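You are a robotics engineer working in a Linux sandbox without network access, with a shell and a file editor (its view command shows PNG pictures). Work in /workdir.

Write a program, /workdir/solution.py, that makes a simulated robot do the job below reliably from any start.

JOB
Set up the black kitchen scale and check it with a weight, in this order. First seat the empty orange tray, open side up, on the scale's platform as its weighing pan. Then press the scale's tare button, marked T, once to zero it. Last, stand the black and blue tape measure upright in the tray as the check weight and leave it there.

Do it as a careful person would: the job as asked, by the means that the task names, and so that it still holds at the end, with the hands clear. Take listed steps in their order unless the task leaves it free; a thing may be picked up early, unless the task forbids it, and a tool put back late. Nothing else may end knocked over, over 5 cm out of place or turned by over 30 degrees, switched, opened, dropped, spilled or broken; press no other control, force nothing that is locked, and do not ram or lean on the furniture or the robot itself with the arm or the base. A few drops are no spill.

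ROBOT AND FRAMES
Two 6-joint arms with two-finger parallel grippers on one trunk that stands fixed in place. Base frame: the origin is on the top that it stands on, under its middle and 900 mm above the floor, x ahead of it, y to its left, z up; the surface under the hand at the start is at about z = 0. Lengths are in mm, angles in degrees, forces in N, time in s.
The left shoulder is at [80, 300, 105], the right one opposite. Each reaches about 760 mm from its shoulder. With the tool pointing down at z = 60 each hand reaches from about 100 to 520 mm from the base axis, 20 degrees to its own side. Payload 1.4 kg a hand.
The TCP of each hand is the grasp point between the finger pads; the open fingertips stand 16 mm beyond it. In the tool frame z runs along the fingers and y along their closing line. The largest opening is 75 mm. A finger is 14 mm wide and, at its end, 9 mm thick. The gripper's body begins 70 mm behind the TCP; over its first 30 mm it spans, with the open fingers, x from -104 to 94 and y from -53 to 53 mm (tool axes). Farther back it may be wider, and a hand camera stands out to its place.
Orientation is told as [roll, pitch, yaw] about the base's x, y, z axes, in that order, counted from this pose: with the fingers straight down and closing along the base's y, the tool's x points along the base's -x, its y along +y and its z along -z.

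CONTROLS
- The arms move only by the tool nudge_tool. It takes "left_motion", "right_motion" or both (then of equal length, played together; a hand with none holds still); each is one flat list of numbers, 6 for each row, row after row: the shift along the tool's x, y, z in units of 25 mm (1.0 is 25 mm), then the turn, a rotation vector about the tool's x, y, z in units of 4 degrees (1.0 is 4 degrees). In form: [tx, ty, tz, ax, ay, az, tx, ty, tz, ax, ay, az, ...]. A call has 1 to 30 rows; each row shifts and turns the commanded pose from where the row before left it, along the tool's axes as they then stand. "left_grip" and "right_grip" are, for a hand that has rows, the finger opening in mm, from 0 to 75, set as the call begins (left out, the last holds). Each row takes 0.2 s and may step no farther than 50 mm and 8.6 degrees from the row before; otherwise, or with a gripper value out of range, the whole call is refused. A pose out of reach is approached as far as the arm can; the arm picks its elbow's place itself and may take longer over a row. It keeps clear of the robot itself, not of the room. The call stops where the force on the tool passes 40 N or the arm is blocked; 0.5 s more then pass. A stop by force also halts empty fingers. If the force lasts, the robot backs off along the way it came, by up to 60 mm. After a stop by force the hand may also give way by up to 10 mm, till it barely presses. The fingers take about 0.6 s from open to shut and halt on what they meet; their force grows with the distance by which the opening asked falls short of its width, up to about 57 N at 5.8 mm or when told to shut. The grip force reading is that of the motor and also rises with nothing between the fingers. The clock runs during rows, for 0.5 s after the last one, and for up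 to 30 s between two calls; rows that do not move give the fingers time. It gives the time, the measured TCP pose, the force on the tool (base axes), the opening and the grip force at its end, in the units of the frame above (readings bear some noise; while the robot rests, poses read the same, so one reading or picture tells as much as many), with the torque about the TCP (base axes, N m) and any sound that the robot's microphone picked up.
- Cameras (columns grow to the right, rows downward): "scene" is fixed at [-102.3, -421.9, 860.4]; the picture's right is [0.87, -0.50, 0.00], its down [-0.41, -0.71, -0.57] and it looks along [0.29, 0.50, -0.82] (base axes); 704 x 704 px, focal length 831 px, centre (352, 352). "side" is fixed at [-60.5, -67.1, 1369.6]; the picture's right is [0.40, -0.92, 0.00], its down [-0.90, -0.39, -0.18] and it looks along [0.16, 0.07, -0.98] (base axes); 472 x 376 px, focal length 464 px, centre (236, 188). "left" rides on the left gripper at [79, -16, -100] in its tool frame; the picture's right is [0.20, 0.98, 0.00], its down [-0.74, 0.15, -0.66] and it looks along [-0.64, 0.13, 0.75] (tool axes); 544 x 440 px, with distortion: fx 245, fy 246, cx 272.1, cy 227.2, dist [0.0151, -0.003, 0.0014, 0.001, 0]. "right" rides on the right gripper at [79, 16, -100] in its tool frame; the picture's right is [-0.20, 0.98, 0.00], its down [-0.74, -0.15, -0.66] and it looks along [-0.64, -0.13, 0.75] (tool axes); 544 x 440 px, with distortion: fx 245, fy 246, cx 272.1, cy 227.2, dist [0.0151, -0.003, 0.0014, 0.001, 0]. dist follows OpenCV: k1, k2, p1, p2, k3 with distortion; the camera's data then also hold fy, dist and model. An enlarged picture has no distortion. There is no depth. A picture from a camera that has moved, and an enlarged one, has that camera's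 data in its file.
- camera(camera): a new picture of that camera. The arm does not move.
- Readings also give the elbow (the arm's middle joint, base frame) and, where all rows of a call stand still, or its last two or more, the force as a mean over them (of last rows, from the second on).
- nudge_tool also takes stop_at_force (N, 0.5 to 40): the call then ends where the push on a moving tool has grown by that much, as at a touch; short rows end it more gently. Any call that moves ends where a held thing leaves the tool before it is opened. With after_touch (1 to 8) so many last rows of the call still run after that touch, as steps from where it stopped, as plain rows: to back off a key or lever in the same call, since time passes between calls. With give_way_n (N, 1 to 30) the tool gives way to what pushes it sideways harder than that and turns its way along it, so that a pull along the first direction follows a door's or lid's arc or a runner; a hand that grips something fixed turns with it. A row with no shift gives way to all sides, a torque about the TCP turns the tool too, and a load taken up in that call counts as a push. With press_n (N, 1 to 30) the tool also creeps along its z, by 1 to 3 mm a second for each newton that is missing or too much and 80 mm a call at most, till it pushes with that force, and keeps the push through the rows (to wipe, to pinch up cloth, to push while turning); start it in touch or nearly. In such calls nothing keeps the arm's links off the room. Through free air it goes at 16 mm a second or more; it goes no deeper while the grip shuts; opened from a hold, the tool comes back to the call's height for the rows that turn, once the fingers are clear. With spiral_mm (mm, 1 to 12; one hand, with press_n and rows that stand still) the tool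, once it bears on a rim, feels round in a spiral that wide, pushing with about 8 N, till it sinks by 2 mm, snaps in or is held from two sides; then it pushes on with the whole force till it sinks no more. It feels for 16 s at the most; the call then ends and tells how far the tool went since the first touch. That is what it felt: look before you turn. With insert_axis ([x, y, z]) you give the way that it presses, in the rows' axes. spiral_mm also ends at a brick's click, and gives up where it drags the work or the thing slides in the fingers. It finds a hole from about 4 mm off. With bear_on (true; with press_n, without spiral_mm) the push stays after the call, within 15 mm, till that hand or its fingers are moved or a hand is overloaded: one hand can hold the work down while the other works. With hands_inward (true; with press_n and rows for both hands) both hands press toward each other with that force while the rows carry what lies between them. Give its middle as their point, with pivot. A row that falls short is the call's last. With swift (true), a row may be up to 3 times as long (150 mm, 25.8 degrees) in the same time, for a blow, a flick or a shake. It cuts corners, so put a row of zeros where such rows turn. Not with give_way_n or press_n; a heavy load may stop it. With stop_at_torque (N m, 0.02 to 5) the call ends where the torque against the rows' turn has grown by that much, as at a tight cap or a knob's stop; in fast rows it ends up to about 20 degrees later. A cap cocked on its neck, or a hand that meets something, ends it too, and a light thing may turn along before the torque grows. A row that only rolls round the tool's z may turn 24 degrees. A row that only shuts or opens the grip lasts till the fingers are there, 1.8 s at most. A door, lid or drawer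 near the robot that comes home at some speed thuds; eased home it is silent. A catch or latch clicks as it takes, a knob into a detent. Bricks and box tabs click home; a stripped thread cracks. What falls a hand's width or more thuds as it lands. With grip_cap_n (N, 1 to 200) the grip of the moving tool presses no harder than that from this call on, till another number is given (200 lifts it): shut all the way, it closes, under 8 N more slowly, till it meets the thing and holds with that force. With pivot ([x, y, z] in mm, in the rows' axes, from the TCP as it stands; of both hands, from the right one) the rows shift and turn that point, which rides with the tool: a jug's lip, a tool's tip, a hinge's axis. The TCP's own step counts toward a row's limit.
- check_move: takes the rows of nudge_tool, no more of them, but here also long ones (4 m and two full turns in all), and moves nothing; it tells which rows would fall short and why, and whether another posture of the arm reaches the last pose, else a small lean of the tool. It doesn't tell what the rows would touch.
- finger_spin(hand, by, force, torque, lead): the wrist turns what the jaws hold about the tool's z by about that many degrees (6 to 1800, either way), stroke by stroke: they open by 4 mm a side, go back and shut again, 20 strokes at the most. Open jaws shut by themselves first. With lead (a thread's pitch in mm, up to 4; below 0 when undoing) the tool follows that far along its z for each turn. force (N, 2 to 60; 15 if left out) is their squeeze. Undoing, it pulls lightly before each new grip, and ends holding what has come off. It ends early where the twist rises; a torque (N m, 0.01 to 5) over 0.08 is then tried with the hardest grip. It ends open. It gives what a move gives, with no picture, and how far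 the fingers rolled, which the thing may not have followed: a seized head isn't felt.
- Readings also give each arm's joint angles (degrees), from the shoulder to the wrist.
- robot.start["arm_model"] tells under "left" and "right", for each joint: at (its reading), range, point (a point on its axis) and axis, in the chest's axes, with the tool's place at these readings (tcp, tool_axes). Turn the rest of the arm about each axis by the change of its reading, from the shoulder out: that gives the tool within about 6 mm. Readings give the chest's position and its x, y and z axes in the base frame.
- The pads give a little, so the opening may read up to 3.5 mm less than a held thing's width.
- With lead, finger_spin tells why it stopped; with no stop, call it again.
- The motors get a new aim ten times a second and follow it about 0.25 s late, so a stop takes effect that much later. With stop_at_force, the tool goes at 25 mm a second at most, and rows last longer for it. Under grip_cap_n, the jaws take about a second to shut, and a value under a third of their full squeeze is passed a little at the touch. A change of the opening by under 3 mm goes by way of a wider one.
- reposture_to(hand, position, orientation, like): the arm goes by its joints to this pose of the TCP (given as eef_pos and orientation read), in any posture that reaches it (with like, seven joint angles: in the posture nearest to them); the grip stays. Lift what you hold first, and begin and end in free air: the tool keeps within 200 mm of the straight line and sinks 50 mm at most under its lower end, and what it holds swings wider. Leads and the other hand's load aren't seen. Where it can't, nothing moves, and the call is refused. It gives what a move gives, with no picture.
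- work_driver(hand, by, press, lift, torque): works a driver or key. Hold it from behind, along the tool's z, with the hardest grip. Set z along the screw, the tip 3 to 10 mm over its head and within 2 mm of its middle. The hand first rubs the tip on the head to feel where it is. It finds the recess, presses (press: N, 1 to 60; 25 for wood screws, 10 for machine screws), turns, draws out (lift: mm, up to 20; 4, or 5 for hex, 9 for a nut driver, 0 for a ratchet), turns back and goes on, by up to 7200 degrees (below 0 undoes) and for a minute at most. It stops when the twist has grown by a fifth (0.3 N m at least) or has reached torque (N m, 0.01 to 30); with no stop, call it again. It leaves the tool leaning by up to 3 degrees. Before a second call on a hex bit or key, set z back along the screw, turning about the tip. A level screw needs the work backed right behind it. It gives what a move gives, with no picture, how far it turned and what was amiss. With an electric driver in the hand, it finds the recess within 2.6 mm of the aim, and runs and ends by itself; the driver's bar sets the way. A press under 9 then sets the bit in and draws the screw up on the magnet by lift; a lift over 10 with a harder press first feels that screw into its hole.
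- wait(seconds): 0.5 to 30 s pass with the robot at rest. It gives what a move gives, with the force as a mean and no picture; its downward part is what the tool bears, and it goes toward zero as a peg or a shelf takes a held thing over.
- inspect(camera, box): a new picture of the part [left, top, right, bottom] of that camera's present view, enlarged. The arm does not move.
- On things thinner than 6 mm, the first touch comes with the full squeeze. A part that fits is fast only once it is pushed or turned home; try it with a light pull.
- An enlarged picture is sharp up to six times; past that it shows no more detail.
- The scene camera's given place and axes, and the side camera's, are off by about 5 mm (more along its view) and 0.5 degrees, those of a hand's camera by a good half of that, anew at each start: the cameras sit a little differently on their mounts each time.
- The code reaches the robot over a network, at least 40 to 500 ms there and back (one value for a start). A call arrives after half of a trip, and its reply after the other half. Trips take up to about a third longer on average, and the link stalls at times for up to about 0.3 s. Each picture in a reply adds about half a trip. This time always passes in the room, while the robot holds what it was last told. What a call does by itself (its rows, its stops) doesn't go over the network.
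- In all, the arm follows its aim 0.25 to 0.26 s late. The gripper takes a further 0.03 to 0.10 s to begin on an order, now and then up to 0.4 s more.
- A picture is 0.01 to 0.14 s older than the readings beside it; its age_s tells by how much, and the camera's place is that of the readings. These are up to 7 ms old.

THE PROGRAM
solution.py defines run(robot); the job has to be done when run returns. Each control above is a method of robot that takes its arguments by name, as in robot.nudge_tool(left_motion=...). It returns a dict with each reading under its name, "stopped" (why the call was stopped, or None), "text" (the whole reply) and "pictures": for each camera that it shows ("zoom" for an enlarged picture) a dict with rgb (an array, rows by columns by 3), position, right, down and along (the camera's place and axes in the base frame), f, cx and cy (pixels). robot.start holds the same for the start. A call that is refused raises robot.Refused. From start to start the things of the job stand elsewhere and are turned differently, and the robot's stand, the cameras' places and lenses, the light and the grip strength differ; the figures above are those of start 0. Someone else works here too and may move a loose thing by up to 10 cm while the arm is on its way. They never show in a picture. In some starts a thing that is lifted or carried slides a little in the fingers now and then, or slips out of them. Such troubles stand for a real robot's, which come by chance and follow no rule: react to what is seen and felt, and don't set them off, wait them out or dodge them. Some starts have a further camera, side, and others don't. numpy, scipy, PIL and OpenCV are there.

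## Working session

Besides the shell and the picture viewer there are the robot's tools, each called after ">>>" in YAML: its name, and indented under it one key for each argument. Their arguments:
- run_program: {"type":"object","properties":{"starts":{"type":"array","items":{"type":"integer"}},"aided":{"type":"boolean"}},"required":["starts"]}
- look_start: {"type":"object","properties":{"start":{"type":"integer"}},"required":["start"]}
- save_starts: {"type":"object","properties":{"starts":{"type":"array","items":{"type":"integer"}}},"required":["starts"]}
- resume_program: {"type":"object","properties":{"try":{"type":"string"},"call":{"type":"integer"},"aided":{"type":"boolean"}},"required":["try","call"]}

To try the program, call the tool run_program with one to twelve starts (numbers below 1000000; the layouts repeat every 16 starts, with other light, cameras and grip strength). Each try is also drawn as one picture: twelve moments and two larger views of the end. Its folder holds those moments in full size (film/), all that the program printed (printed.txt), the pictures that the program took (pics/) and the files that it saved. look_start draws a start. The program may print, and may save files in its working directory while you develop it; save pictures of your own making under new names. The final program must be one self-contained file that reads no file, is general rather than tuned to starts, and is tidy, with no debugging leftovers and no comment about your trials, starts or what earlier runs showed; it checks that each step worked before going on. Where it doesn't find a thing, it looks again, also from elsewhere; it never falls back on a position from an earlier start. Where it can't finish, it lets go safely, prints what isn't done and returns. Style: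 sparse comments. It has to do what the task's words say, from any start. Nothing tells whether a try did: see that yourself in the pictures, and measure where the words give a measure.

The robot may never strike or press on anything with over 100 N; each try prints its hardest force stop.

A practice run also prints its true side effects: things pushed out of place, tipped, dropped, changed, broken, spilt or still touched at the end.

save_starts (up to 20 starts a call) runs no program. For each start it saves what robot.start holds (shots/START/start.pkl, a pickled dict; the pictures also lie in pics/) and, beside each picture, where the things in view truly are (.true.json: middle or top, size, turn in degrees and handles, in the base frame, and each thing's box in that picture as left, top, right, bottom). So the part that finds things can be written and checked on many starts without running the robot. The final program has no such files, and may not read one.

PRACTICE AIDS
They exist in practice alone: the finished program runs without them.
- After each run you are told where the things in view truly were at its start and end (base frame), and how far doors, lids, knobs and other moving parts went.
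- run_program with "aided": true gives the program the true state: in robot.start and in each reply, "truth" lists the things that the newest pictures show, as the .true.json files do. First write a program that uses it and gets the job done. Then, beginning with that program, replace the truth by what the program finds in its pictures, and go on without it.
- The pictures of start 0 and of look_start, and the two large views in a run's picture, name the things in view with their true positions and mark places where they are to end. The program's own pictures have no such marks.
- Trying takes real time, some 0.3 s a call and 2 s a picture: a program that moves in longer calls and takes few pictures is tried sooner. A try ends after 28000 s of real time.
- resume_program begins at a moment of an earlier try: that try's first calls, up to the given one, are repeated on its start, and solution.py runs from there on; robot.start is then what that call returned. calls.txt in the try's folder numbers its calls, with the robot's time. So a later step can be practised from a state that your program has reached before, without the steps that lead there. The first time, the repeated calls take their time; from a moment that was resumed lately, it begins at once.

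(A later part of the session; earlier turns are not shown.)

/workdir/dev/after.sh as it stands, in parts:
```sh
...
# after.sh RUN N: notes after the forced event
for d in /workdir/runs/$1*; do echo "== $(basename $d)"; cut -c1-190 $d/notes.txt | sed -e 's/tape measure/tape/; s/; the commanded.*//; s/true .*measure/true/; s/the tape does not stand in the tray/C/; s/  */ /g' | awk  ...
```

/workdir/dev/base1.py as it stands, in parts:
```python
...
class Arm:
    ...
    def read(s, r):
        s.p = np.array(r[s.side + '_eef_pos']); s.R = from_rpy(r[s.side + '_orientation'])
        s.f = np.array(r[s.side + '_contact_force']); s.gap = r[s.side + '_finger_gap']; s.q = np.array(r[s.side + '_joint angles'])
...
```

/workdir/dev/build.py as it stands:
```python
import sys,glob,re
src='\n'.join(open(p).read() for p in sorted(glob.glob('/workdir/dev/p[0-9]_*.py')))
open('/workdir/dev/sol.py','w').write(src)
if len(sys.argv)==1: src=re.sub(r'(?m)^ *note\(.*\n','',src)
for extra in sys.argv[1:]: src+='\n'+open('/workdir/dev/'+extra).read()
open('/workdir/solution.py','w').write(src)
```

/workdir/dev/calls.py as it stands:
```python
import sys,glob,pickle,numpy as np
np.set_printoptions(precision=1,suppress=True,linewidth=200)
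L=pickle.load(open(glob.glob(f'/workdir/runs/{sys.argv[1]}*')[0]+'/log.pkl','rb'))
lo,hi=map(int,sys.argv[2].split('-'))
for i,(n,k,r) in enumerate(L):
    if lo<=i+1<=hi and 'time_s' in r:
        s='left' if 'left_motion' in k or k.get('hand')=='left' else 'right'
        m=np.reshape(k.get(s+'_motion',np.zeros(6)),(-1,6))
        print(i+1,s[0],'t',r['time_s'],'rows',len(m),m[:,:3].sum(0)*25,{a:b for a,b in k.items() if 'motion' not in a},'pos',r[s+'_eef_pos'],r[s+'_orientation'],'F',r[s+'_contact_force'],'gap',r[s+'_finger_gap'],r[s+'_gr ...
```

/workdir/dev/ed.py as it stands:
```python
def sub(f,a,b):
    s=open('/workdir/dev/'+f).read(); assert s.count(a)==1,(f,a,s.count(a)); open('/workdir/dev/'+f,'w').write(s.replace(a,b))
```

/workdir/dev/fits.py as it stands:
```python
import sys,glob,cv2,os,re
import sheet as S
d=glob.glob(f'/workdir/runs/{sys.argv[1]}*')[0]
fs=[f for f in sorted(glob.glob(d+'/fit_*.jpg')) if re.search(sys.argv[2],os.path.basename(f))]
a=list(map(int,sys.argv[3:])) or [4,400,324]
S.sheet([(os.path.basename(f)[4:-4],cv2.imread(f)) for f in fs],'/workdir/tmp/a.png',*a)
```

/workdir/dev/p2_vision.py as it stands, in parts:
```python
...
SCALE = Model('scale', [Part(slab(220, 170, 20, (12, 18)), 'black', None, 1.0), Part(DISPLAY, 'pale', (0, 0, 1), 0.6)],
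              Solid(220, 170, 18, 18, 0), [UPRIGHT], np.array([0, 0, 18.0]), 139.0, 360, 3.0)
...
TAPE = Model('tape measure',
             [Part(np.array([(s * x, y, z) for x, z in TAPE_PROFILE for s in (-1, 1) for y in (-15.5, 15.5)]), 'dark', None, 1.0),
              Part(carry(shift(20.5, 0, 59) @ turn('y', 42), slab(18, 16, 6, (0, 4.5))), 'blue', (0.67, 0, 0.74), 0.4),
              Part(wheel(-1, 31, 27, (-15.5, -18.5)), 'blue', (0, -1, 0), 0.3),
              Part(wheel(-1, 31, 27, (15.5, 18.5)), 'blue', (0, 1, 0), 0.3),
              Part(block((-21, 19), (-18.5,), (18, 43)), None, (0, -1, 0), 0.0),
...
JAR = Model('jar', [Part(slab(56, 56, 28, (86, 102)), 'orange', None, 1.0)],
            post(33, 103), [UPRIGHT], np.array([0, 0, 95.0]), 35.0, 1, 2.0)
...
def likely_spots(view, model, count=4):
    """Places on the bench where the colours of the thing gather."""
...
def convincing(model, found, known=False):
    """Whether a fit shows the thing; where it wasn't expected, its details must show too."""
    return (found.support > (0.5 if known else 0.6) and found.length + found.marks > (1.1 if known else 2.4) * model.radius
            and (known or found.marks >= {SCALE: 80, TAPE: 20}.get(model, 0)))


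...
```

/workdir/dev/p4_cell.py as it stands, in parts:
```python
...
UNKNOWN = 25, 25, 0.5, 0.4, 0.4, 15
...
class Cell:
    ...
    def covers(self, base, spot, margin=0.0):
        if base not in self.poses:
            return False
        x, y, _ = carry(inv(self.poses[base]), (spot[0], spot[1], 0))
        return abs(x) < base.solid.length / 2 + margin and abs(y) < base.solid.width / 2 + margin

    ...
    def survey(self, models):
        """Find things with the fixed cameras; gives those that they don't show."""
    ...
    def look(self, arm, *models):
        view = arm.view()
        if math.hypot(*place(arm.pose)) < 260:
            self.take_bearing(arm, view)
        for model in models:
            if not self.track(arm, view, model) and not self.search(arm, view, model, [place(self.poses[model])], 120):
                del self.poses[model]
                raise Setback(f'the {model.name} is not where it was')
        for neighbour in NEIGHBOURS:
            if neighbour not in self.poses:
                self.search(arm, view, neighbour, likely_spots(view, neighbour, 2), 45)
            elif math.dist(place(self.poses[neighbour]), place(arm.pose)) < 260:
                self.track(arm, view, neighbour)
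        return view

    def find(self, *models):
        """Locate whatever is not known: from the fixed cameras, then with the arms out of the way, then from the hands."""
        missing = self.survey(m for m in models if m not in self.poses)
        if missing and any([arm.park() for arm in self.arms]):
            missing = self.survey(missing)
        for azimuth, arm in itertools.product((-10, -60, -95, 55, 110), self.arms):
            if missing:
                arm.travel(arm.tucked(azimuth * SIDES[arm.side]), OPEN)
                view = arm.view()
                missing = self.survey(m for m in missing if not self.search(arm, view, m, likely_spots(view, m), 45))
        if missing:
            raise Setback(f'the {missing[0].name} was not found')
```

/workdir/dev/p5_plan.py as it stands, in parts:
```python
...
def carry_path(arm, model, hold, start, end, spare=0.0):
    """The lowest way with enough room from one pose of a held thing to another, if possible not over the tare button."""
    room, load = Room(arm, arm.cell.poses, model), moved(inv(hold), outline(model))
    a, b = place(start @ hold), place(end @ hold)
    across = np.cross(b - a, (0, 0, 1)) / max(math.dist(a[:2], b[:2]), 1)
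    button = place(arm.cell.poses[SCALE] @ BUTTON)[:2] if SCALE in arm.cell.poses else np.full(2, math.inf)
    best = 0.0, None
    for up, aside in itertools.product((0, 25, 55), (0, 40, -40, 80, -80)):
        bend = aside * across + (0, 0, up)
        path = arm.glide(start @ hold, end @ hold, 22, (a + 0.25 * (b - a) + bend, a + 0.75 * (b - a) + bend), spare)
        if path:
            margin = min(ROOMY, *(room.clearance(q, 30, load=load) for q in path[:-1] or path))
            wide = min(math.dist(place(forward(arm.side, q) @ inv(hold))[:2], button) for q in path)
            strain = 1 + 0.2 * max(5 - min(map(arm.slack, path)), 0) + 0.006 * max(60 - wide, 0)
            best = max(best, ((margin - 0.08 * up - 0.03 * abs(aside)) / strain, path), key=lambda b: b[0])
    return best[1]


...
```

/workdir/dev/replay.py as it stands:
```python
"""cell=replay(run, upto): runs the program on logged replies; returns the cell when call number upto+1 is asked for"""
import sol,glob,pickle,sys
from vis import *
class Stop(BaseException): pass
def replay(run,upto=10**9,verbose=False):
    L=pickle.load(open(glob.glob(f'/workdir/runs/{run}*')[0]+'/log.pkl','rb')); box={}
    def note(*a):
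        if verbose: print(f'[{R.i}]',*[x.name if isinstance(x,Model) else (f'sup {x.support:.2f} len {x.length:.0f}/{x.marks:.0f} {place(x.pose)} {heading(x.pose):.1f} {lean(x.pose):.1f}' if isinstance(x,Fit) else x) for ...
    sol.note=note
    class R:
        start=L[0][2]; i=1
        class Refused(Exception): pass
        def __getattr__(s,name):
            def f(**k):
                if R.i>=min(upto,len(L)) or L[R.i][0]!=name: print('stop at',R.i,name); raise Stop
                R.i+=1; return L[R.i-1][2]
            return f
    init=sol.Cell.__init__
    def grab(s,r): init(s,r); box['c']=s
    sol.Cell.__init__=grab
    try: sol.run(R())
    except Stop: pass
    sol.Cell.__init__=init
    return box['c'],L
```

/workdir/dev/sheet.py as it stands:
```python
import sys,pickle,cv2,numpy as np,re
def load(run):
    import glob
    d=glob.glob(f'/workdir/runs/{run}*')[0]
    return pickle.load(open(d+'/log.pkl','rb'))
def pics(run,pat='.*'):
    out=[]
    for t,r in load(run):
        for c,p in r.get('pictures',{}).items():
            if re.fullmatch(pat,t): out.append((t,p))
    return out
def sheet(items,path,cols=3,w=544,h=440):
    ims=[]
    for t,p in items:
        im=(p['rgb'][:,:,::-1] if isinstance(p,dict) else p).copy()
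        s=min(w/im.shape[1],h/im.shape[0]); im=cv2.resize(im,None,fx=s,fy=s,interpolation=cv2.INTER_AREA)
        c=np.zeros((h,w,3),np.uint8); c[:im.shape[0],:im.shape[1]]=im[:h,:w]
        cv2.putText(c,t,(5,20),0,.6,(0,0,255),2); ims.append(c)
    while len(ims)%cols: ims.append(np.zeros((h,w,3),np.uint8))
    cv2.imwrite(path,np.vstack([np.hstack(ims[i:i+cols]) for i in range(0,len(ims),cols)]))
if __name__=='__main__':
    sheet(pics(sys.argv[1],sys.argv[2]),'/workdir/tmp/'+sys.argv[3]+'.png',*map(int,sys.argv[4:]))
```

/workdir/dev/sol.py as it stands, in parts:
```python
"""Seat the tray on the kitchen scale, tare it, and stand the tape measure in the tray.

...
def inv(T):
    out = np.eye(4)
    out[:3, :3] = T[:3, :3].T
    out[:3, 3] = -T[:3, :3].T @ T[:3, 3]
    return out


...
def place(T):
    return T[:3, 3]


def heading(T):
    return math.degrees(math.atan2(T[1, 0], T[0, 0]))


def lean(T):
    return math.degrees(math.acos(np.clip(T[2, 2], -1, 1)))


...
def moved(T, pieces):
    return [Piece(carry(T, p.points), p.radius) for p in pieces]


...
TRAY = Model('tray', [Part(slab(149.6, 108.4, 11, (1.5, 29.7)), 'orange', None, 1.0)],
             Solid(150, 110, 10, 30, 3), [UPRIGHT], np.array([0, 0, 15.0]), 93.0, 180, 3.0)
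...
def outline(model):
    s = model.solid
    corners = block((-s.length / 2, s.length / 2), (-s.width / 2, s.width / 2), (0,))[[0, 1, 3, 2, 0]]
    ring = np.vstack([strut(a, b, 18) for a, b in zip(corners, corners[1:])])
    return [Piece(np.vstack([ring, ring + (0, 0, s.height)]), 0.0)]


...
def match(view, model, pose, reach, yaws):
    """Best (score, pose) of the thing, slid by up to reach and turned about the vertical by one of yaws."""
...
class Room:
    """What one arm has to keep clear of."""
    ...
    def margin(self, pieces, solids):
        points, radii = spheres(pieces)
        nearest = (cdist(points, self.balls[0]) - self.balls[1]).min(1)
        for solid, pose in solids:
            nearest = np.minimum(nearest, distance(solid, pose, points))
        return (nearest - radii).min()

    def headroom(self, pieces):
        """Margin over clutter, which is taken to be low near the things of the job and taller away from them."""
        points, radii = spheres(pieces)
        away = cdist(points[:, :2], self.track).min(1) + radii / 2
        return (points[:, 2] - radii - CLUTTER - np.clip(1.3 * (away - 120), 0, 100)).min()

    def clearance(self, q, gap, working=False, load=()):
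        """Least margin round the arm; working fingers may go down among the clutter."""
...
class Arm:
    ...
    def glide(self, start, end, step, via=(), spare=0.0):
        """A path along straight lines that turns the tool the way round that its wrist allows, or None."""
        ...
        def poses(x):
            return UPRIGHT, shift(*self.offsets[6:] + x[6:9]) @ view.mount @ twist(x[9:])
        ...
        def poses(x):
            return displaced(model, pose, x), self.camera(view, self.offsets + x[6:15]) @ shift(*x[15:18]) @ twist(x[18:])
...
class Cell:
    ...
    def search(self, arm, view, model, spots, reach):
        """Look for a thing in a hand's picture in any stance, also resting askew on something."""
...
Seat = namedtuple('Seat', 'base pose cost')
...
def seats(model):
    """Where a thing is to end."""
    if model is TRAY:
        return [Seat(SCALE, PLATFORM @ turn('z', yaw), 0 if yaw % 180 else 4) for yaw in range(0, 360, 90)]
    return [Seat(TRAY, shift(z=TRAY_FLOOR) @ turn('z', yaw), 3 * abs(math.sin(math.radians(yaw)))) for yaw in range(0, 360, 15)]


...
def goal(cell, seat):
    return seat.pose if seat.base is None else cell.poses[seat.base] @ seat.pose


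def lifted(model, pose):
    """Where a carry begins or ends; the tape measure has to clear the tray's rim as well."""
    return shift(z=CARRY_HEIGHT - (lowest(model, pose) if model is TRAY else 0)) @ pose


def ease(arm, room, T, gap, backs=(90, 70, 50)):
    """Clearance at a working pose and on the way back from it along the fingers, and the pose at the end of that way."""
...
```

```bash
cd /workdir/dev; cut -c1-170 ../runs/022_start171/notes.txt | sed -e 's/tape measure/tape/; s/; the commanded.*//; s/ measure \[.*//; s/  */ /g' | grep -vE 'mount|ring' | awk '{k=$2 $3 $4 $5 $6 $7 $8} $2!="true" || k!=l {print} $2=="true" {l=k}' | head -34; python3 calls.py 022_start171 24-50
```

```text
[1] MODE BG /workdir/runs/022_start171
[1] DROP no side
[4] true ed tray [240, 159, 15] 0 0 ale pan [498, 120, 18] -90 
[5] fixed scene jar 0.21 sup 0.46 len 85/0 at [459.5 3.7 -0. ] yaw 1.8 lean 0.0
[6] fixed scene jar 0.45 sup 0.37 len 65/0 at [303.7 124.9 -0. ] yaw 4.7 lean 0.0
[7] fixed scene jar 0.34 sup 0.33 len 57/0 at [368.9 258.2 -0. ] yaw -0.9 lean 0.0
[8] fixed scene glue stick 0.59 sup 0.90 len 167/0 at [228.8 280.9 -0. ] yaw -17.1 lean 0.0
[9] fixed scene scale 0.72 sup 0.60 len 370/144 at [480.8 122. -0. ] yaw 0.4 lean 0.1
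[10] fixed scene scale 0.41 sup 0.28 len 226/0 at [489.5 465.8 -0. ] yaw -177.8 lean 0.2
[11] fixed scene scale 0.32 sup 0.10 len 52/12 at [-27.8 -9.9 -0. ] yaw -22.5 lean 0.0
[12] fixed scene tray 0.88 sup 0.98 len 475/0 at [240.2 160.2 -0. ] yaw 0.3 lean 0.1
[13] fixed scene tape 0.67 sup 0.60 len 94/0 at [ 86. -11. 0.] yaw 97.9 lean 0.0
[14] fixed scene tape 0.58 sup 0.00 len 0/0 at [-17. -26. 0.] yaw 144.0 lean 0.0
[15] fixed scene tape 0.53 sup 0.24 len 67/6 at [46.7 16.7 17. ] yaw 57.2 lean 90.0
[17] fixed scene scale 0.72 sup 0.59 len 366/143 at [480.8 121.8 -0. ] yaw 0.4 lean 0.1
[18] fixed scene scale 0.41 sup 0.28 len 226/0 at [489.5 465.7 -0. ] yaw -177.8 lean 0.2
[19] fixed scene scale 0.32 sup 0.09 len 54/8 at [-27.9 -8.8 -0. ] yaw -23.0 lean 0.0
[21] search left scale 0.80 sup 0.48 len 291/53 at [471.1 84.5 0. ] yaw 89.1 lean 0.0
[21] search left scale 5.44 sup 0.57 len 240/0 at [540.9 133.7 0. ] yaw -3.2 lean 0.1
[21] search left scale 2.70 sup 0.23 len 86/12 at [563.4 503.9 0. ] yaw -136.5 lean 0.1
[23] fixed scene scale 0.71 sup 0.60 len 367/144 at [480.8 121.9 -0. ] yaw 0.3 lean 0.1
[24] fixed scene scale 0.41 sup 0.29 len 231/0 at [489.5 465.7 -0. ] yaw -177.9 lean 0.2
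[25] fixed scene scale 0.32 sup 0.10 len 52/12 at [-27.6 -8.5 -0. ] yaw -23.6 lean 0.0
[28] search right scale 3.93 sup 0.63 len 310/58 at [469.1 114. 0. ] yaw 6.3 lean 0.2
[28] search right scale 3.64 sup 0.61 len 211/0 at [ 426.2 -660.1 0. ] yaw 99.9 lean 0.1
[28] search right scale 1.77 sup 0.11 len 62/0 at [ 554.4 -699.1 0. ] yaw 136.4 lean 0.1
[30] fixed scene scale 0.72 sup 0.59 len 365/143 at [480.8 121.9 -0. ] yaw 0.4 lean 0.1
[31] fixed scene scale 0.41 sup 0.29 len 229/0 at [489.5 465.8 -0. ] yaw -177.8 lean 0.2
[32] fixed scene scale 0.28 sup 0.07 len 3/23 at [-167.6 551.8 -0. ] yaw -71.0 lean 0.0
[36] search left scale 6.37 sup 0.97 len 374/82 at [469.4 88.9 0. ] yaw -2.3 lean 0.1
[36] state ['the tray is not seated on the platform', 'the scale is not zeroed', 'the tape does not stand in the tray'] [-246.4 62. -17.5]
[36] plan left tray 25.79 25.00 hold [ -0. -53. 31.] yaw -0 tilt 5 gap 32.0 seat [14.5 0. 18. ] -90 0
[38] hand left tray 8.06 sup 0.93 len 469/0 at [237.9 160.2 -0.1] yaw -0.4 lean 0.1
[38] search left jar 0.03 sup 0.92 len 64/0 at [487.2 -15.1 -0. ] yaw -0.4 lean 0.0
26 l t 52.3 rows 9 [ 15.3 236.9  -4.1] {} pos [181.3, 471.0, 209.4] [-0.1, -12.5, 54.3] F [1.4, 2.9, 2.5] gap 74.9 0.1 
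27 r t 55.0 rows 9 [ 14.2 235.1  -3. ] {'right_grip': 75.0} pos [263.6, -262.3, 207.8] [0.4, -12.1, 10.8] F [-0.8, -0.9, -1.0] gap 74.8 0.1 
33 r t 67.7 rows 9 [  14.6 -236.5   -4.7] {} pos [176.7, -471.4, 208.9] [-0.5, -11.9, -55.4] F [-2.3, 0.5, -2.8] gap 74.8 0.0 
34 l t 70.4 rows 8 [  12.4 -208.3   -2.2] {'left_grip': 75.0} pos [267.7, 291.5, 209.4] [-0.5, -12.0, -1.8] F [1.4, 0.3, 1.7] gap 74.9 0.1 
35 l t 72.6 rows 8 [  13.2 -208.8   -1.6] {} pos [163.1, 120.2, 207.9] [0.1, -11.9, -60.1] F [0.7, -0.9, 0.5] gap 74.9 0.0 
37 l t 81.1 rows 9 [-63.8  26.3  87.8] {'left_grip': 32.0} pos [241.4, 98.7, 133.6] [-3.5, -9.0, 0.7] F [-0.2, 0.6, 1.3] gap 32.1 0.1 
39 l t 84.3 rows 7 [12.3 -2.4 62.9] {} pos [238.7, 93.5, 70.1] [-2.1, -8.9, -0.5] F [1.8, 0.5, 1.3] gap 32.1 0.1 
41 l t 86.3 rows 1 [ 3.8 -4.2 -2.9] {} pos [235.3, 88.9, 70.8] [-2.0, -9.1, -2.0] F [1.5, 0.1, -0.4] gap 32.1 0.0 
42 l t 88.6 rows 7 [ 3.3  1.7 39.8] {'stop_at_force': 16} pos [238.1, 89.4, 32.4] [-2.1, -9.1, -1.5] F [-0.8, 0.1, 0.4] gap 32.1 0.1 
43 l t 90.1 rows 4 [0. 0. 0.] {'left_grip': 0.0} pos [237.8, 89.4, 32.1] [-2.1, -9.1, -1.5] F [0.7, 0.1, 3.5] gap 1.7 56.0 
44 l t 91.7 rows 5 [ -9.2  -2.1 -57.5] {} pos [238.4, 88.7, 88.5] [-2.2, -9.2, -1.6] F [2.3, -2.3, -1.1] gap 1.7 55.8 
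```

```bash
cd /workdir/dev; cut -c1-170 ../runs/022_start171/notes.txt | sed -e 's/tape measure/tape/; s/; the commanded.*//; s/ measure \[.*//; s/  */ /g' | grep -vE 'ring|true' | awk '/^\[38\]/{f=1} f' | head -24; python3 calls.py 022_start171 44-60; cat > t_a.py <<'E'
import sol
from replay import *
c,L=replay('022_start171',45)
arm=c.arms[0]; print(arm.held.name, arm.joints, arm.offsets)
for m,p in c.poses.items(): print(m.name, place(p), heading(p), lean(p))
room=Room(arm,c.poses,TRAY); load=moved(inv(arm.hold),outline(TRAY))
print('here', room.clearance(arm.joints,30,load=load), room.clearance(arm.joints,30), room.margin(moved(arm.pose,load),room.solids), room.headroom(moved(arm.pose,load)))
for s in seats(TRAY)+[Seat(None,arm.origin,0)]:
    end=lifted(TRAY,goal(c,s)); p=arm.glide(arm.pose,end@arm.hold,22)
    print(heading(s.pose), ease(arm,room,goal(c,s)@arm.hold,27,(60,50))[0], p and np.array([round(room.clearance(q,30,load=load),1) for q in p]))
E
sed -i "s/^c,L=/sol.Cell.__init__=(lambda f: lambda s,r:(f(s,r),s.cameras.__delitem__(1))[0])(sol.Cell.__init__)\nc,L=/" t_a.py; python3 t_a.py 2>&1 | tail -14;  grep -h 'fixed scene scale' ../runs/01[4-9]*/notes.txt ../runs/02*/notes.txt | awk '$5>0.55{print $5,$7,$9}' | sort -k2 | awk '{printf "%s|", $0}' | cut -c1-900
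```

```text
[38] hand left tray 8.06 sup 0.93 len 469/0 at [237.9 160.2 -0.1] yaw -0.4 lean 0.1
[38] search left jar 0.03 sup 0.92 len 64/0 at [487.2 -15.1 -0. ] yaw -0.4 lean 0.0
[38] search left jar 0.62 sup 0.23 len 38/0 at [216.4 144.5 -0. ] yaw 2.2 lean 0.0
[38] hand left glue stick 1.41 sup 0.76 len 160/0 at [228.1 282.9 -0.1] yaw -16.9 lean 0.1
[40] hand left tray 2.85 sup 0.97 len 488/0 at [236.6 159.2 0.1] yaw -0.6 lean 0.1
[40] search left jar 0.38 sup 0.61 len 120/0 at [184.5 125.2 -0.1] yaw 4.8 lean 0.0
[40] hand left glue stick 0.33 sup 0.68 len 65/0 at [227.6 283.4 0. ] yaw -16.9 lean 0.0
[43] gripped 1.70 [ -0.2 -53.2 32.5]
[45] held left tray [-0.7 2.3 0. -1.4 -1.1 -0.1] gap 1.7 sup 0.94 len 332/0 at [238.2 162. 57.9] yaw -0.4 lean 1.9
[45] SETBACK the left hand cannot get there
[46] held left tray [-0.1 -0. 1.2 -0.6 0. -0.1] gap 1.7 sup 0.93 len 334/0 at [238.2 162.3 57.2] yaw -0.3 lean 2.3
[46] SETBACK no place found to put the tray down
[47] held left tray [-0.4 -0. 1. -0.4 0.3 -0.1] gap 1.7 sup 0.93 len 334/0 at [238.4 162.5 56.7] yaw -0.2 lean 2.5
[47] SETBACK no place found to put the tray down
[48] held left tray [ 0.1 -0.2 0.4 -0.4 -0.1 0. ] gap 1.7 sup 0.93 len 333/0 at [238.4 162.6 56.6] yaw -0.2 lean 2.9
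[48] SETBACK no place found to put the tray down
[49] held left tray [-0. -0.1 0.5 -0.3 0. 0. ] gap 1.7 sup 0.93 len 332/0 at [238.5 162.6 56.4] yaw -0.2 lean 3.2
[49] SETBACK no place found to put the tray down
[50] held left tray [ 0.1 -0.1 0.4 -0.4 0. -0. ] gap 1.7 sup 0.92 len 332/0 at [238.3 162.7 56.4] yaw -0.1 lean 3.5
[50] SETBACK no place found to put the tray down
[51] DROP [238.6 163.1 52.8]
44 l t 91.7 rows 5 [ -9.2  -2.1 -57.5] {} pos [238.4, 88.7, 88.5] [-2.2, -9.2, -1.6] F [2.3, -2.3, -1.1] gap 1.7 55.8 
51 l t 114.8 rows 4 [0.8 0.2 4.9] {} pos [238.6, 89.4, 84.9] [-2.3, -9.2, -1.5] F [0.3, 0.0, 0.0] gap 1.7 55.7 
52 l t 115.7 rows 1 [0. 0. 0.] {'left_grip': 20.0} pos [237.8, 89.0, 84.2] [-2.2, -9.2, -1.6] F [0.7, -0.7, 1.3] gap 19.7 0.0 
53 l t 117.1 rows 3 [0. 0. 0.] {'left_grip': 0.0} pos [237.8, 89.0, 84.3] [-2.2, -9.2, -1.6] F [0.2, -0.9, 0.8] gap 0.0 43.3 
54 l t 118.7 rows 4 [0. 0. 0.] {'left_grip': 25.0} pos [237.9, 89.1, 84.3] [-2.2, -9.2, -1.6] F [0.8, 0.2, 0.3] gap 24.9 0.0 
55 l t 120.2 rows 5 [ -3.5  -1.9 -49.7] {} pos [234.0, 90.3, 132.6] [-2.2, -9.2, -1.9] F [-1.5, 2.3, -1.9] gap 24.9 0.1 
56 l t 123.1 rows 7 [-134.9  187.6  -38.2] {} pos [319.7, 291.1, 181.9] [-4.0, -16.1, 25.7] F [1.8, -0.1, -0.5] gap 24.9 0.1 
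57 l t 125.1 rows 7 [-19.3 229.8 -30. ] {} pos [192.2, 475.8, 210.7] [1.2, -16.3, 53.6] F [2.1, 1.8, 3.1] gap 24.9 0.1 
Setback: the left hand cannot get there.
stop at 45 camera
tray [-43.4   1.8 110.2  64.2   3.5  42.9] [ 3.   1.1 -1.1  4.3 -1.4 -1.4 -4.4  2.   3. ]
glue stick [227.6 283.4   0. ] -16.88243259810264 0.022308494863275418
scale [469.4  88.9   0. ] -2.3378284590280716 0.1444990818402263
jar [184.5 125.2  -0.1] 4.78332480890441 0.0211529796778379
here -14.572433042224905 11.188760188027807 -14.572433042224905 12.897996241867133
0.0 -inf None
90.0 -inf None
180.0 -inf None
-90.00000000000001 15.696309589924596 [-23.7 -26.9 -17.5  -4.   11.1  24.2  24.4  24.6  24.8  25.   25.2  25.4  25.6  25.9  26.1  26.3  26.5]
-0.5592556145176437 6.648253884391579 [-11.5]
0.61 0.09 23/27|0.61 0.10 28/25|0.61 0.11 62/0|0.63 0.14 28/12|0.56 0.15 67/14|0.62 0.17 60/16|0.64 0.18 59/2|0.57 0.19 76/43|0.62 0.21 51/35|0.65 0.27 73/20|0.58 0.46 120/0|0.76 0.59 304/146|0.72 0.59 365/143|0.72 0.59 366/143|0.71 0.60 367/144|0.72 0.60 370/144|0.72 0.60 371/144|0.65 0.63 336/43|0.80 0.66 375/144|0.83 0.70 381/144|0.79 0.71 413/148|0.80 0.71 449/136|0.62 0.72 285/0|0.75 0.72 413/140|0.62 0.73 292/0|0.77 0.73 340/143|0.81 0.73 366/20|0.77 0.76 438/152|0.81 0.76 446/148|0.78 0.76 517/148|0.78 0.77 529/144|0.66 0.78 345/70|0.66 0.79 348/70|0.60 0.80 396/31|0.82 0.80 519/159|0.82 0.82 479/144|0.82 0.82 528/152|0.83 0.84 491/140|0.82 0.85 511/148|0.84 0.86 506/148|0.84 0.86 510/144|0.71 0.87 196/0|0.84 0.87 513/148|0.87 0.87 514/148|0.83 0.87 544/146|0.80 0.87 564/155|0.71 0.88 200/0|0.84 0.88 527/152|0.82 0.90 329/125|0.82 0.90 330/125|0.82 0.90 330/125|0.85 0.93 269/78|0.
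```

```bash
cd /workdir/dev; python3 - <<'E'
import glob,pickle,re,numpy as np
n=0
for d in sorted(glob.glob('/workdir/runs/0[12]*')):
    try: t=open(d+'/calls.txt').read()
    except: continue
import os
pan={}
rows=[]
for d in sorted(glob.glob('/workdir/runs/01[1-9]*')+glob.glob('/workdir/runs/02*')):
    t=open(d+'/notes.txt').read()
    m=re.search(r'ale pan \[(\d+), (-?\d+)',t); p=np.array([int(m[1]),int(m[2])])
    for l in t.split('\n'):
        m=re.match(r'\[(\d+)\] (\w+) (\w+) (jar|glue stick) ([\d.-]+) sup ([\d.]+) len (\d+)/\d+ at \[ *([-\d.]+) +([-\d.]+)',l)
        if m:
            true=p+((-38,-120) if m[4]=='jar' else (-268,160))
            rows.append((d[-12:],int(m[1]),m[2],m[3],m[4],float(m[5]),float(m[6]),int(m[7]),np.hypot(float(m[8])-true[0],float(m[9])-true[1])))
for th in ('jar','glue stick'):
  L=84 if th=='jar' else 72
  for kind,cam in (('fixed','scene'),('fixed','side'),('search',None),('hand',None)):
    r=[x for x in rows if x[4]==th and x[2]==kind and cam in (None,x[3])]
    good=[x for x in r if x[8]<30]; bad=[x for x in r if x[8]>=30]
    q=lambda v:np.round(np.percentile(v,[0,5,25,50,95]),2) if len(v) else ''
    print(th,kind,cam,len(good),'sup',q([x[6] for x in good]),'len',q([x[7] for x in good]),'sc',q([x[5] for x in good]),'| bad',len(bad),[(x[0],x[1],x[5],x[6],x[7],int(x[8])) for x in bad if x[6]>0.55 and x[7]>L*0.9][:6])
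print([(x[0],x[1],x[4],x[6],x[7]) for x in rows if x[2]=='hand' and 0<x[6]<0.4 and x[7]/x[6]>80][:10])
print([d[-12:] for d in glob.glob('/workdir/runs/*') if os.path.isdir(d+'/pics') and not glob.glob(d+'/pics/000_side*') ][:10])
E
for s in 160 161 163 164 167; do echo $s $(grep -E 'jar|gripped' ../runs/021_start$s/notes.txt | awk '/gripped/{exit} {print $1,$2,$7,$9,$11,$12,$13"|"}'); done | cut -c1-420
```

```text
160 [5] fixed 0.99 172/0 [467.3 -44.8 -0.|
161 [5] fixed 0.89 160/0 [ 456. -104.6| [12] hand 0.92 174/0 [ 457.4 -105.2|
163 [5] fixed 0.97 166/0 [460.6 -47. -0.|
164 [5] fixed 0.35 68/0 [132.6 463.3 0.| [6] fixed 0.37 68/0 [138.4 396. 0.| [7] fixed 0.37 67/0 [238.6 330.2 0.| [22] search 1.00 42/0 [408.8 -41.3 0.| [22] search 0.32 60/0 [133.9 78.7 0.| [24] search 0.58 115/0 [136.7 74.8 -0.| [24] search 0.12 9/0 [167.3 191.7 -0.|
167 [5] fixed 0.61 110/0 [ 455.2 -555.3| [11] hand 1.00 125/0 [ 456.8 -555.1|Traceback (most recent call last):
  File "<stdin>", line 11, in <module>
TypeError: 'NoneType' object is not subscriptable
```

```bash
cd /workdir/dev; cat > t_nb.py <<'E'
import glob,pickle,re,numpy as np,os
PAN={0:(498,70),1:(498,20),2:(498,20),4:(448,70),7:(498,-430),9:(498,20),11:(498,120),12:(498,120),14:(448,20),15:(498,20)}
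rows=[]
for d in sorted(glob.glob('/workdir/runs/01[1-9]*')+glob.glob('/workdir/runs/02*')):
    t=open(d+'/notes.txt').read()
    p=np.array(PAN.get(int(d.split('start')[1])%16,(498,70)))
    for l in t.split('\n'):
        m=re.match(r'\[(\d+)\] (\w+) (\w+) (jar|glue stick) ([\d.-]+) sup ([\d.]+) len (\d+)/\d+ at \[ *([-\d.]+) +([-\d.]+)',l)
        if m:
            true=p+((-38,-120) if m[4]=='jar' else (-268,160))
            rows.append((d[-12:],int(m[1]),m[2],m[3],m[4],float(m[5]),float(m[6]),int(m[7]),np.hypot(float(m[8])-true[0],float(m[9])-true[1])))
for th in ('jar','glue stick'):
  L=84 if th=='jar' else 72
  for kind,cam in (('fixed','scene'),('fixed','side'),('search',None),('hand',None)):
    r=[x for x in rows if x[4]==th and x[2]==kind and cam in (None,x[3])]
    good=[x for x in r if x[8]<30]; bad=[x for x in r if x[8]>=30]
    q=lambda v:np.round(np.percentile(v,[0,5,25,50,95]),2) if len(v) else ''
    print(th,kind,cam,len(good),'sup',q([x[6] for x in good]),'len',q([x[7] for x in good]),'sc',q([x[5] for x in good]),'| bad',len(bad),[(x[0],x[1],x[5],x[6],x[7],int(x[8])) for x in bad if x[6]>0.55 and x[7]>L*0.9][:5])
print([(x[0],x[1],x[4],x[6],x[7]) for x in rows if x[2]=='hand' and 0<x[6]<0.4 and x[7]/x[6]>80][:10])
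print([d[-12:] for d in glob.glob('/workdir/runs/*') if os.path.isdir(d+'/pics') and not glob.glob(d+'/pics/000_side*') ][:10])
E
python3 t_nb.py; python3 fits.py 021_start164 'fit_0(0[4-7]|1[0-9]|2[0-9])_.*(jar|scal)' 5 320 280
```

```text
jar fixed scene 49 sup [0.46 0.51 0.74 0.88 0.99] len [ 81.   93.8 135.  158.  170.2] sc [0.19 0.41 0.8  0.84 0.88] | bad 47 []
jar fixed side 15 sup [0.73 0.74 0.76 0.91 0.99] len [135.  135.  140.5 166.  183. ] sc [0.79 0.8  0.81 0.82 0.84] | bad 0 []
jar search None 3 sup [0.97 0.97 0.98 1.   1.  ] len [ 42.   47.9  71.5 101.  166.7] sc [0.06 0.07 0.13 0.2  0.38] | bad 6 [('021_start164', 24, 0.15, 0.58, 115, 300), ('022_start171', 40, 0.38, 0.61, 120, 302)]
jar hand None 394 sup [0.   0.   0.85 0.9  1.  ] len [  0.   0. 125. 153. 192.] sc [0.   0.   0.96 1.88 5.02] | bad 0 []
glue stick fixed scene 36 sup [0.   0.74 0.9  0.95 0.97] len [  0.    82.   140.5  167.   189.25] sc [0.4  0.5  0.58 0.74 0.84] | bad 0 []
glue stick fixed side 29 sup [0.78 0.79 0.85 0.88 0.95] len [ 75.   81.  106.  124.  152.6] sc [0.6  0.62 0.64 0.66 0.71] | bad 0 []
glue stick search None 1 sup [0.9 0.9 0.9 0.9 0.9] len [198. 198. 198. 198. 198.] sc [2.06 2.06 2.06 2.06 2.06] | bad 0 []
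glue stick hand None 219 sup [0.   0.   0.09 0.78 0.92] len [  0.    0.    9.5  95.  192.1] sc [0.   0.   0.01 0.71 4.09] | bad 0 []
[('021_start171', 153, 'glue stick', 0.18, 19), ('022_start190', 41, 'jar', 0.39, 34)]
[]
```

View /workdir/tmp/a.png

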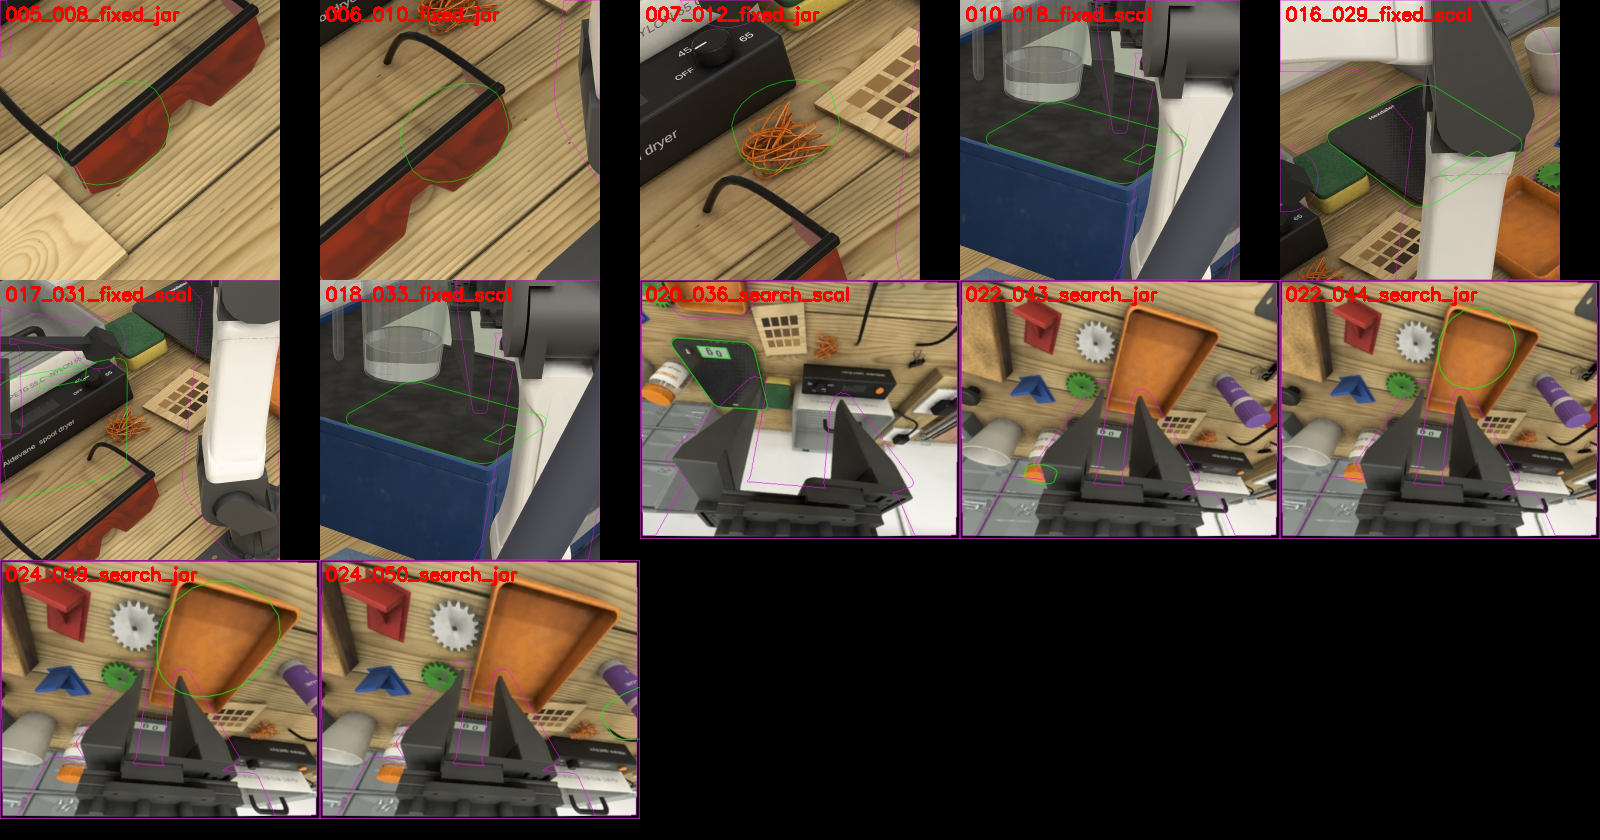

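```bash
cd /workdir/dev; cat > e.py <<'E'
from ed import sub
sub('p2_vision.py','''    return (found.support > (0.5 if known else 0.6) and found.length + found.marks > (1.1 if known else 2.4) * model.radius
            and (known or found.marks >= {SCALE: 80, TAPE: 20}.get(model, 0)))
''','''    support, marks = (0.5, 0) if known else {SCALE: (0.52, 80), TAPE: (0.6, 20), JAR: (0.7, 0)}.get(model, (0.6, 0))
    return found.support > support and found.marks >= marks and found.length + found.marks > (1.1 if known else 2.4) * model.radius
''')
sub('p4_cell.py',"""                self.search(arm, view, neighbour, likely_spots(view, neighbour, 2), 45)
""","""                self.search(arm, view, neighbour, [s for s in likely_spots(view, neighbour, 3) if not self.covers(TRAY, s, 25)], 45)
""")
sub('p4_cell.py',"""                missing = self.survey(m for m in missing if not self.search(arm, view, m, likely_spots(view, m), 45))
""","""                seen = [model for model in missing if self.search(arm, view, model, likely_spots(view, model), 45)]
                self.spreads.update(dict.fromkeys(seen, UNKNOWN))
                missing = self.survey(model for model in missing if model not in seen)
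""")
sub('p5_plan.py',"""    best = 0.0, None
    for up, aside""","""    best = min(room.clearance(arm.joints, 30, load=load) - 3, 0) if arm.held else 0.0, None
    for up, aside""")
E
python3 e.py; python3 build.py hook.py exp5.py; cat t_scene.py | head -40; grep -E 'DROP|true|gripped|SETB|hand left tray|held' ../runs/022_start176/notes.txt | awk '/DROP/{f=1} f' | head -14 | cut -c1-130
```

```text
from vis import *
cam=sys.argv[1]; ims=[]
for i in range(int(sys.argv[2]),int(sys.argv[3])):
    s=pickle.load(open(f'../shots/{i}/start.pkl','rb')); tr=truth(json.load(open(f'../shots/{i}/pics/000_side.true.json'))['things'])
    t0=time.time(); v=View(s['pictures'][cam]).behind(robot_pieces(s),4); items=[]; line=f'{i:2d}'
    for m in [eval(a) for a in sys.argv[4:]] or (SCALE,TRAY,TAPE):
        c=sorted([match(v,m,shift(*sp),45,range(0,m.symmetry,12)) for sp in likely_spots(v,m)],key=lambda a:-a[0])
        if not c: line+=' | none'; continue
        f=fit_fixed(v,m,c[0][1]); items.append((m,f.pose))
        dy=(heading(f.pose)-heading(tr[m.name])+m.symmetry/2)%m.symmetry-m.symmetry/2
        line+=f" | {c[0][0]:.2f} ({c[1][0] if len(c)>1 else 0:.2f}) sup {f.support:.2f} len {f.length:3.0f} d {place(f.pose)[0]-place(tr[m.name])[0]:4.0f} {place(f.pose)[1]-place(tr[m.name])[1]:4.0f} {dy:5.1f}"
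    print(line,f'{time.time()-t0:.1f}s',end='\n' if len(sys.argv)!=5 or i%2 else ' '); ims.append((str(i),draw(v,items)))
pickle.dump(ims,open('/workdir/tmp/ims.pkl','wb'))
[27] DROP [318.3 128.8  56.3]
[29] SETBACK the tray slipped out of the fingers
[33]    true ed tray [314, 131, 26] -25 9 ale pan [498, 70, 18] -90  measure [60, -126, 33] 47 1
[33] hand left tray 1.31 sup 0.99 len 499/0 at [315.8 132.2   7.7] yaw 155.1 lean 6.7
[35]    true ed tray [314, 131, 26] -25 9 ale pan [498, 70, 18] -90  measure [60, -126, 33] 47 1
[35] hand left tray 0.19 sup 1.00 len 488/0 at [316.8 129.8  11.3] yaw 155.2 lean 8.3
[38]    true ed tray [314, 131, 26] -25 9 ale pan [498, 70, 18] -90  measure [60, -126, 33] 47 1
[38] hand left tray 0.01 sup 1.00 len 495/0 at [316.7 129.2  11.4] yaw 155.1 lean 9.1
[40] gripped 1.70 [ 0.2 52.4 31.4]
[42]    true ed tray [314, 134, 84] -25 9 ale pan [498, 70, 18] -90  measure [60, -126, 33] 47 1
[42] held left tray [ 0.6  0.9 -0.3 -1.2  1.7  0.1] gap 1.7 sup 1.00 len 351/0 at [315.1 131.   69.4] yaw 155.0 lean 7.8
[45]    true ed tray [498, 72, 78] -90 2 ale pan [498, 70, 18] -90  measure [60, -126, 33] 47 1
[45] held left tray [-1.5 -0.2  0.8 -0.7 -0.2 -0. ] gap 1.7 sup 1.00 len 355/0 at [494.6  66.1  60.6] yaw 89.9 lean 0.3
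[54]    true ed tray [498, 72, 33] -90 0 ale pan [498, 70, 18] -90  measure [60, -126, 33] 47 1
```

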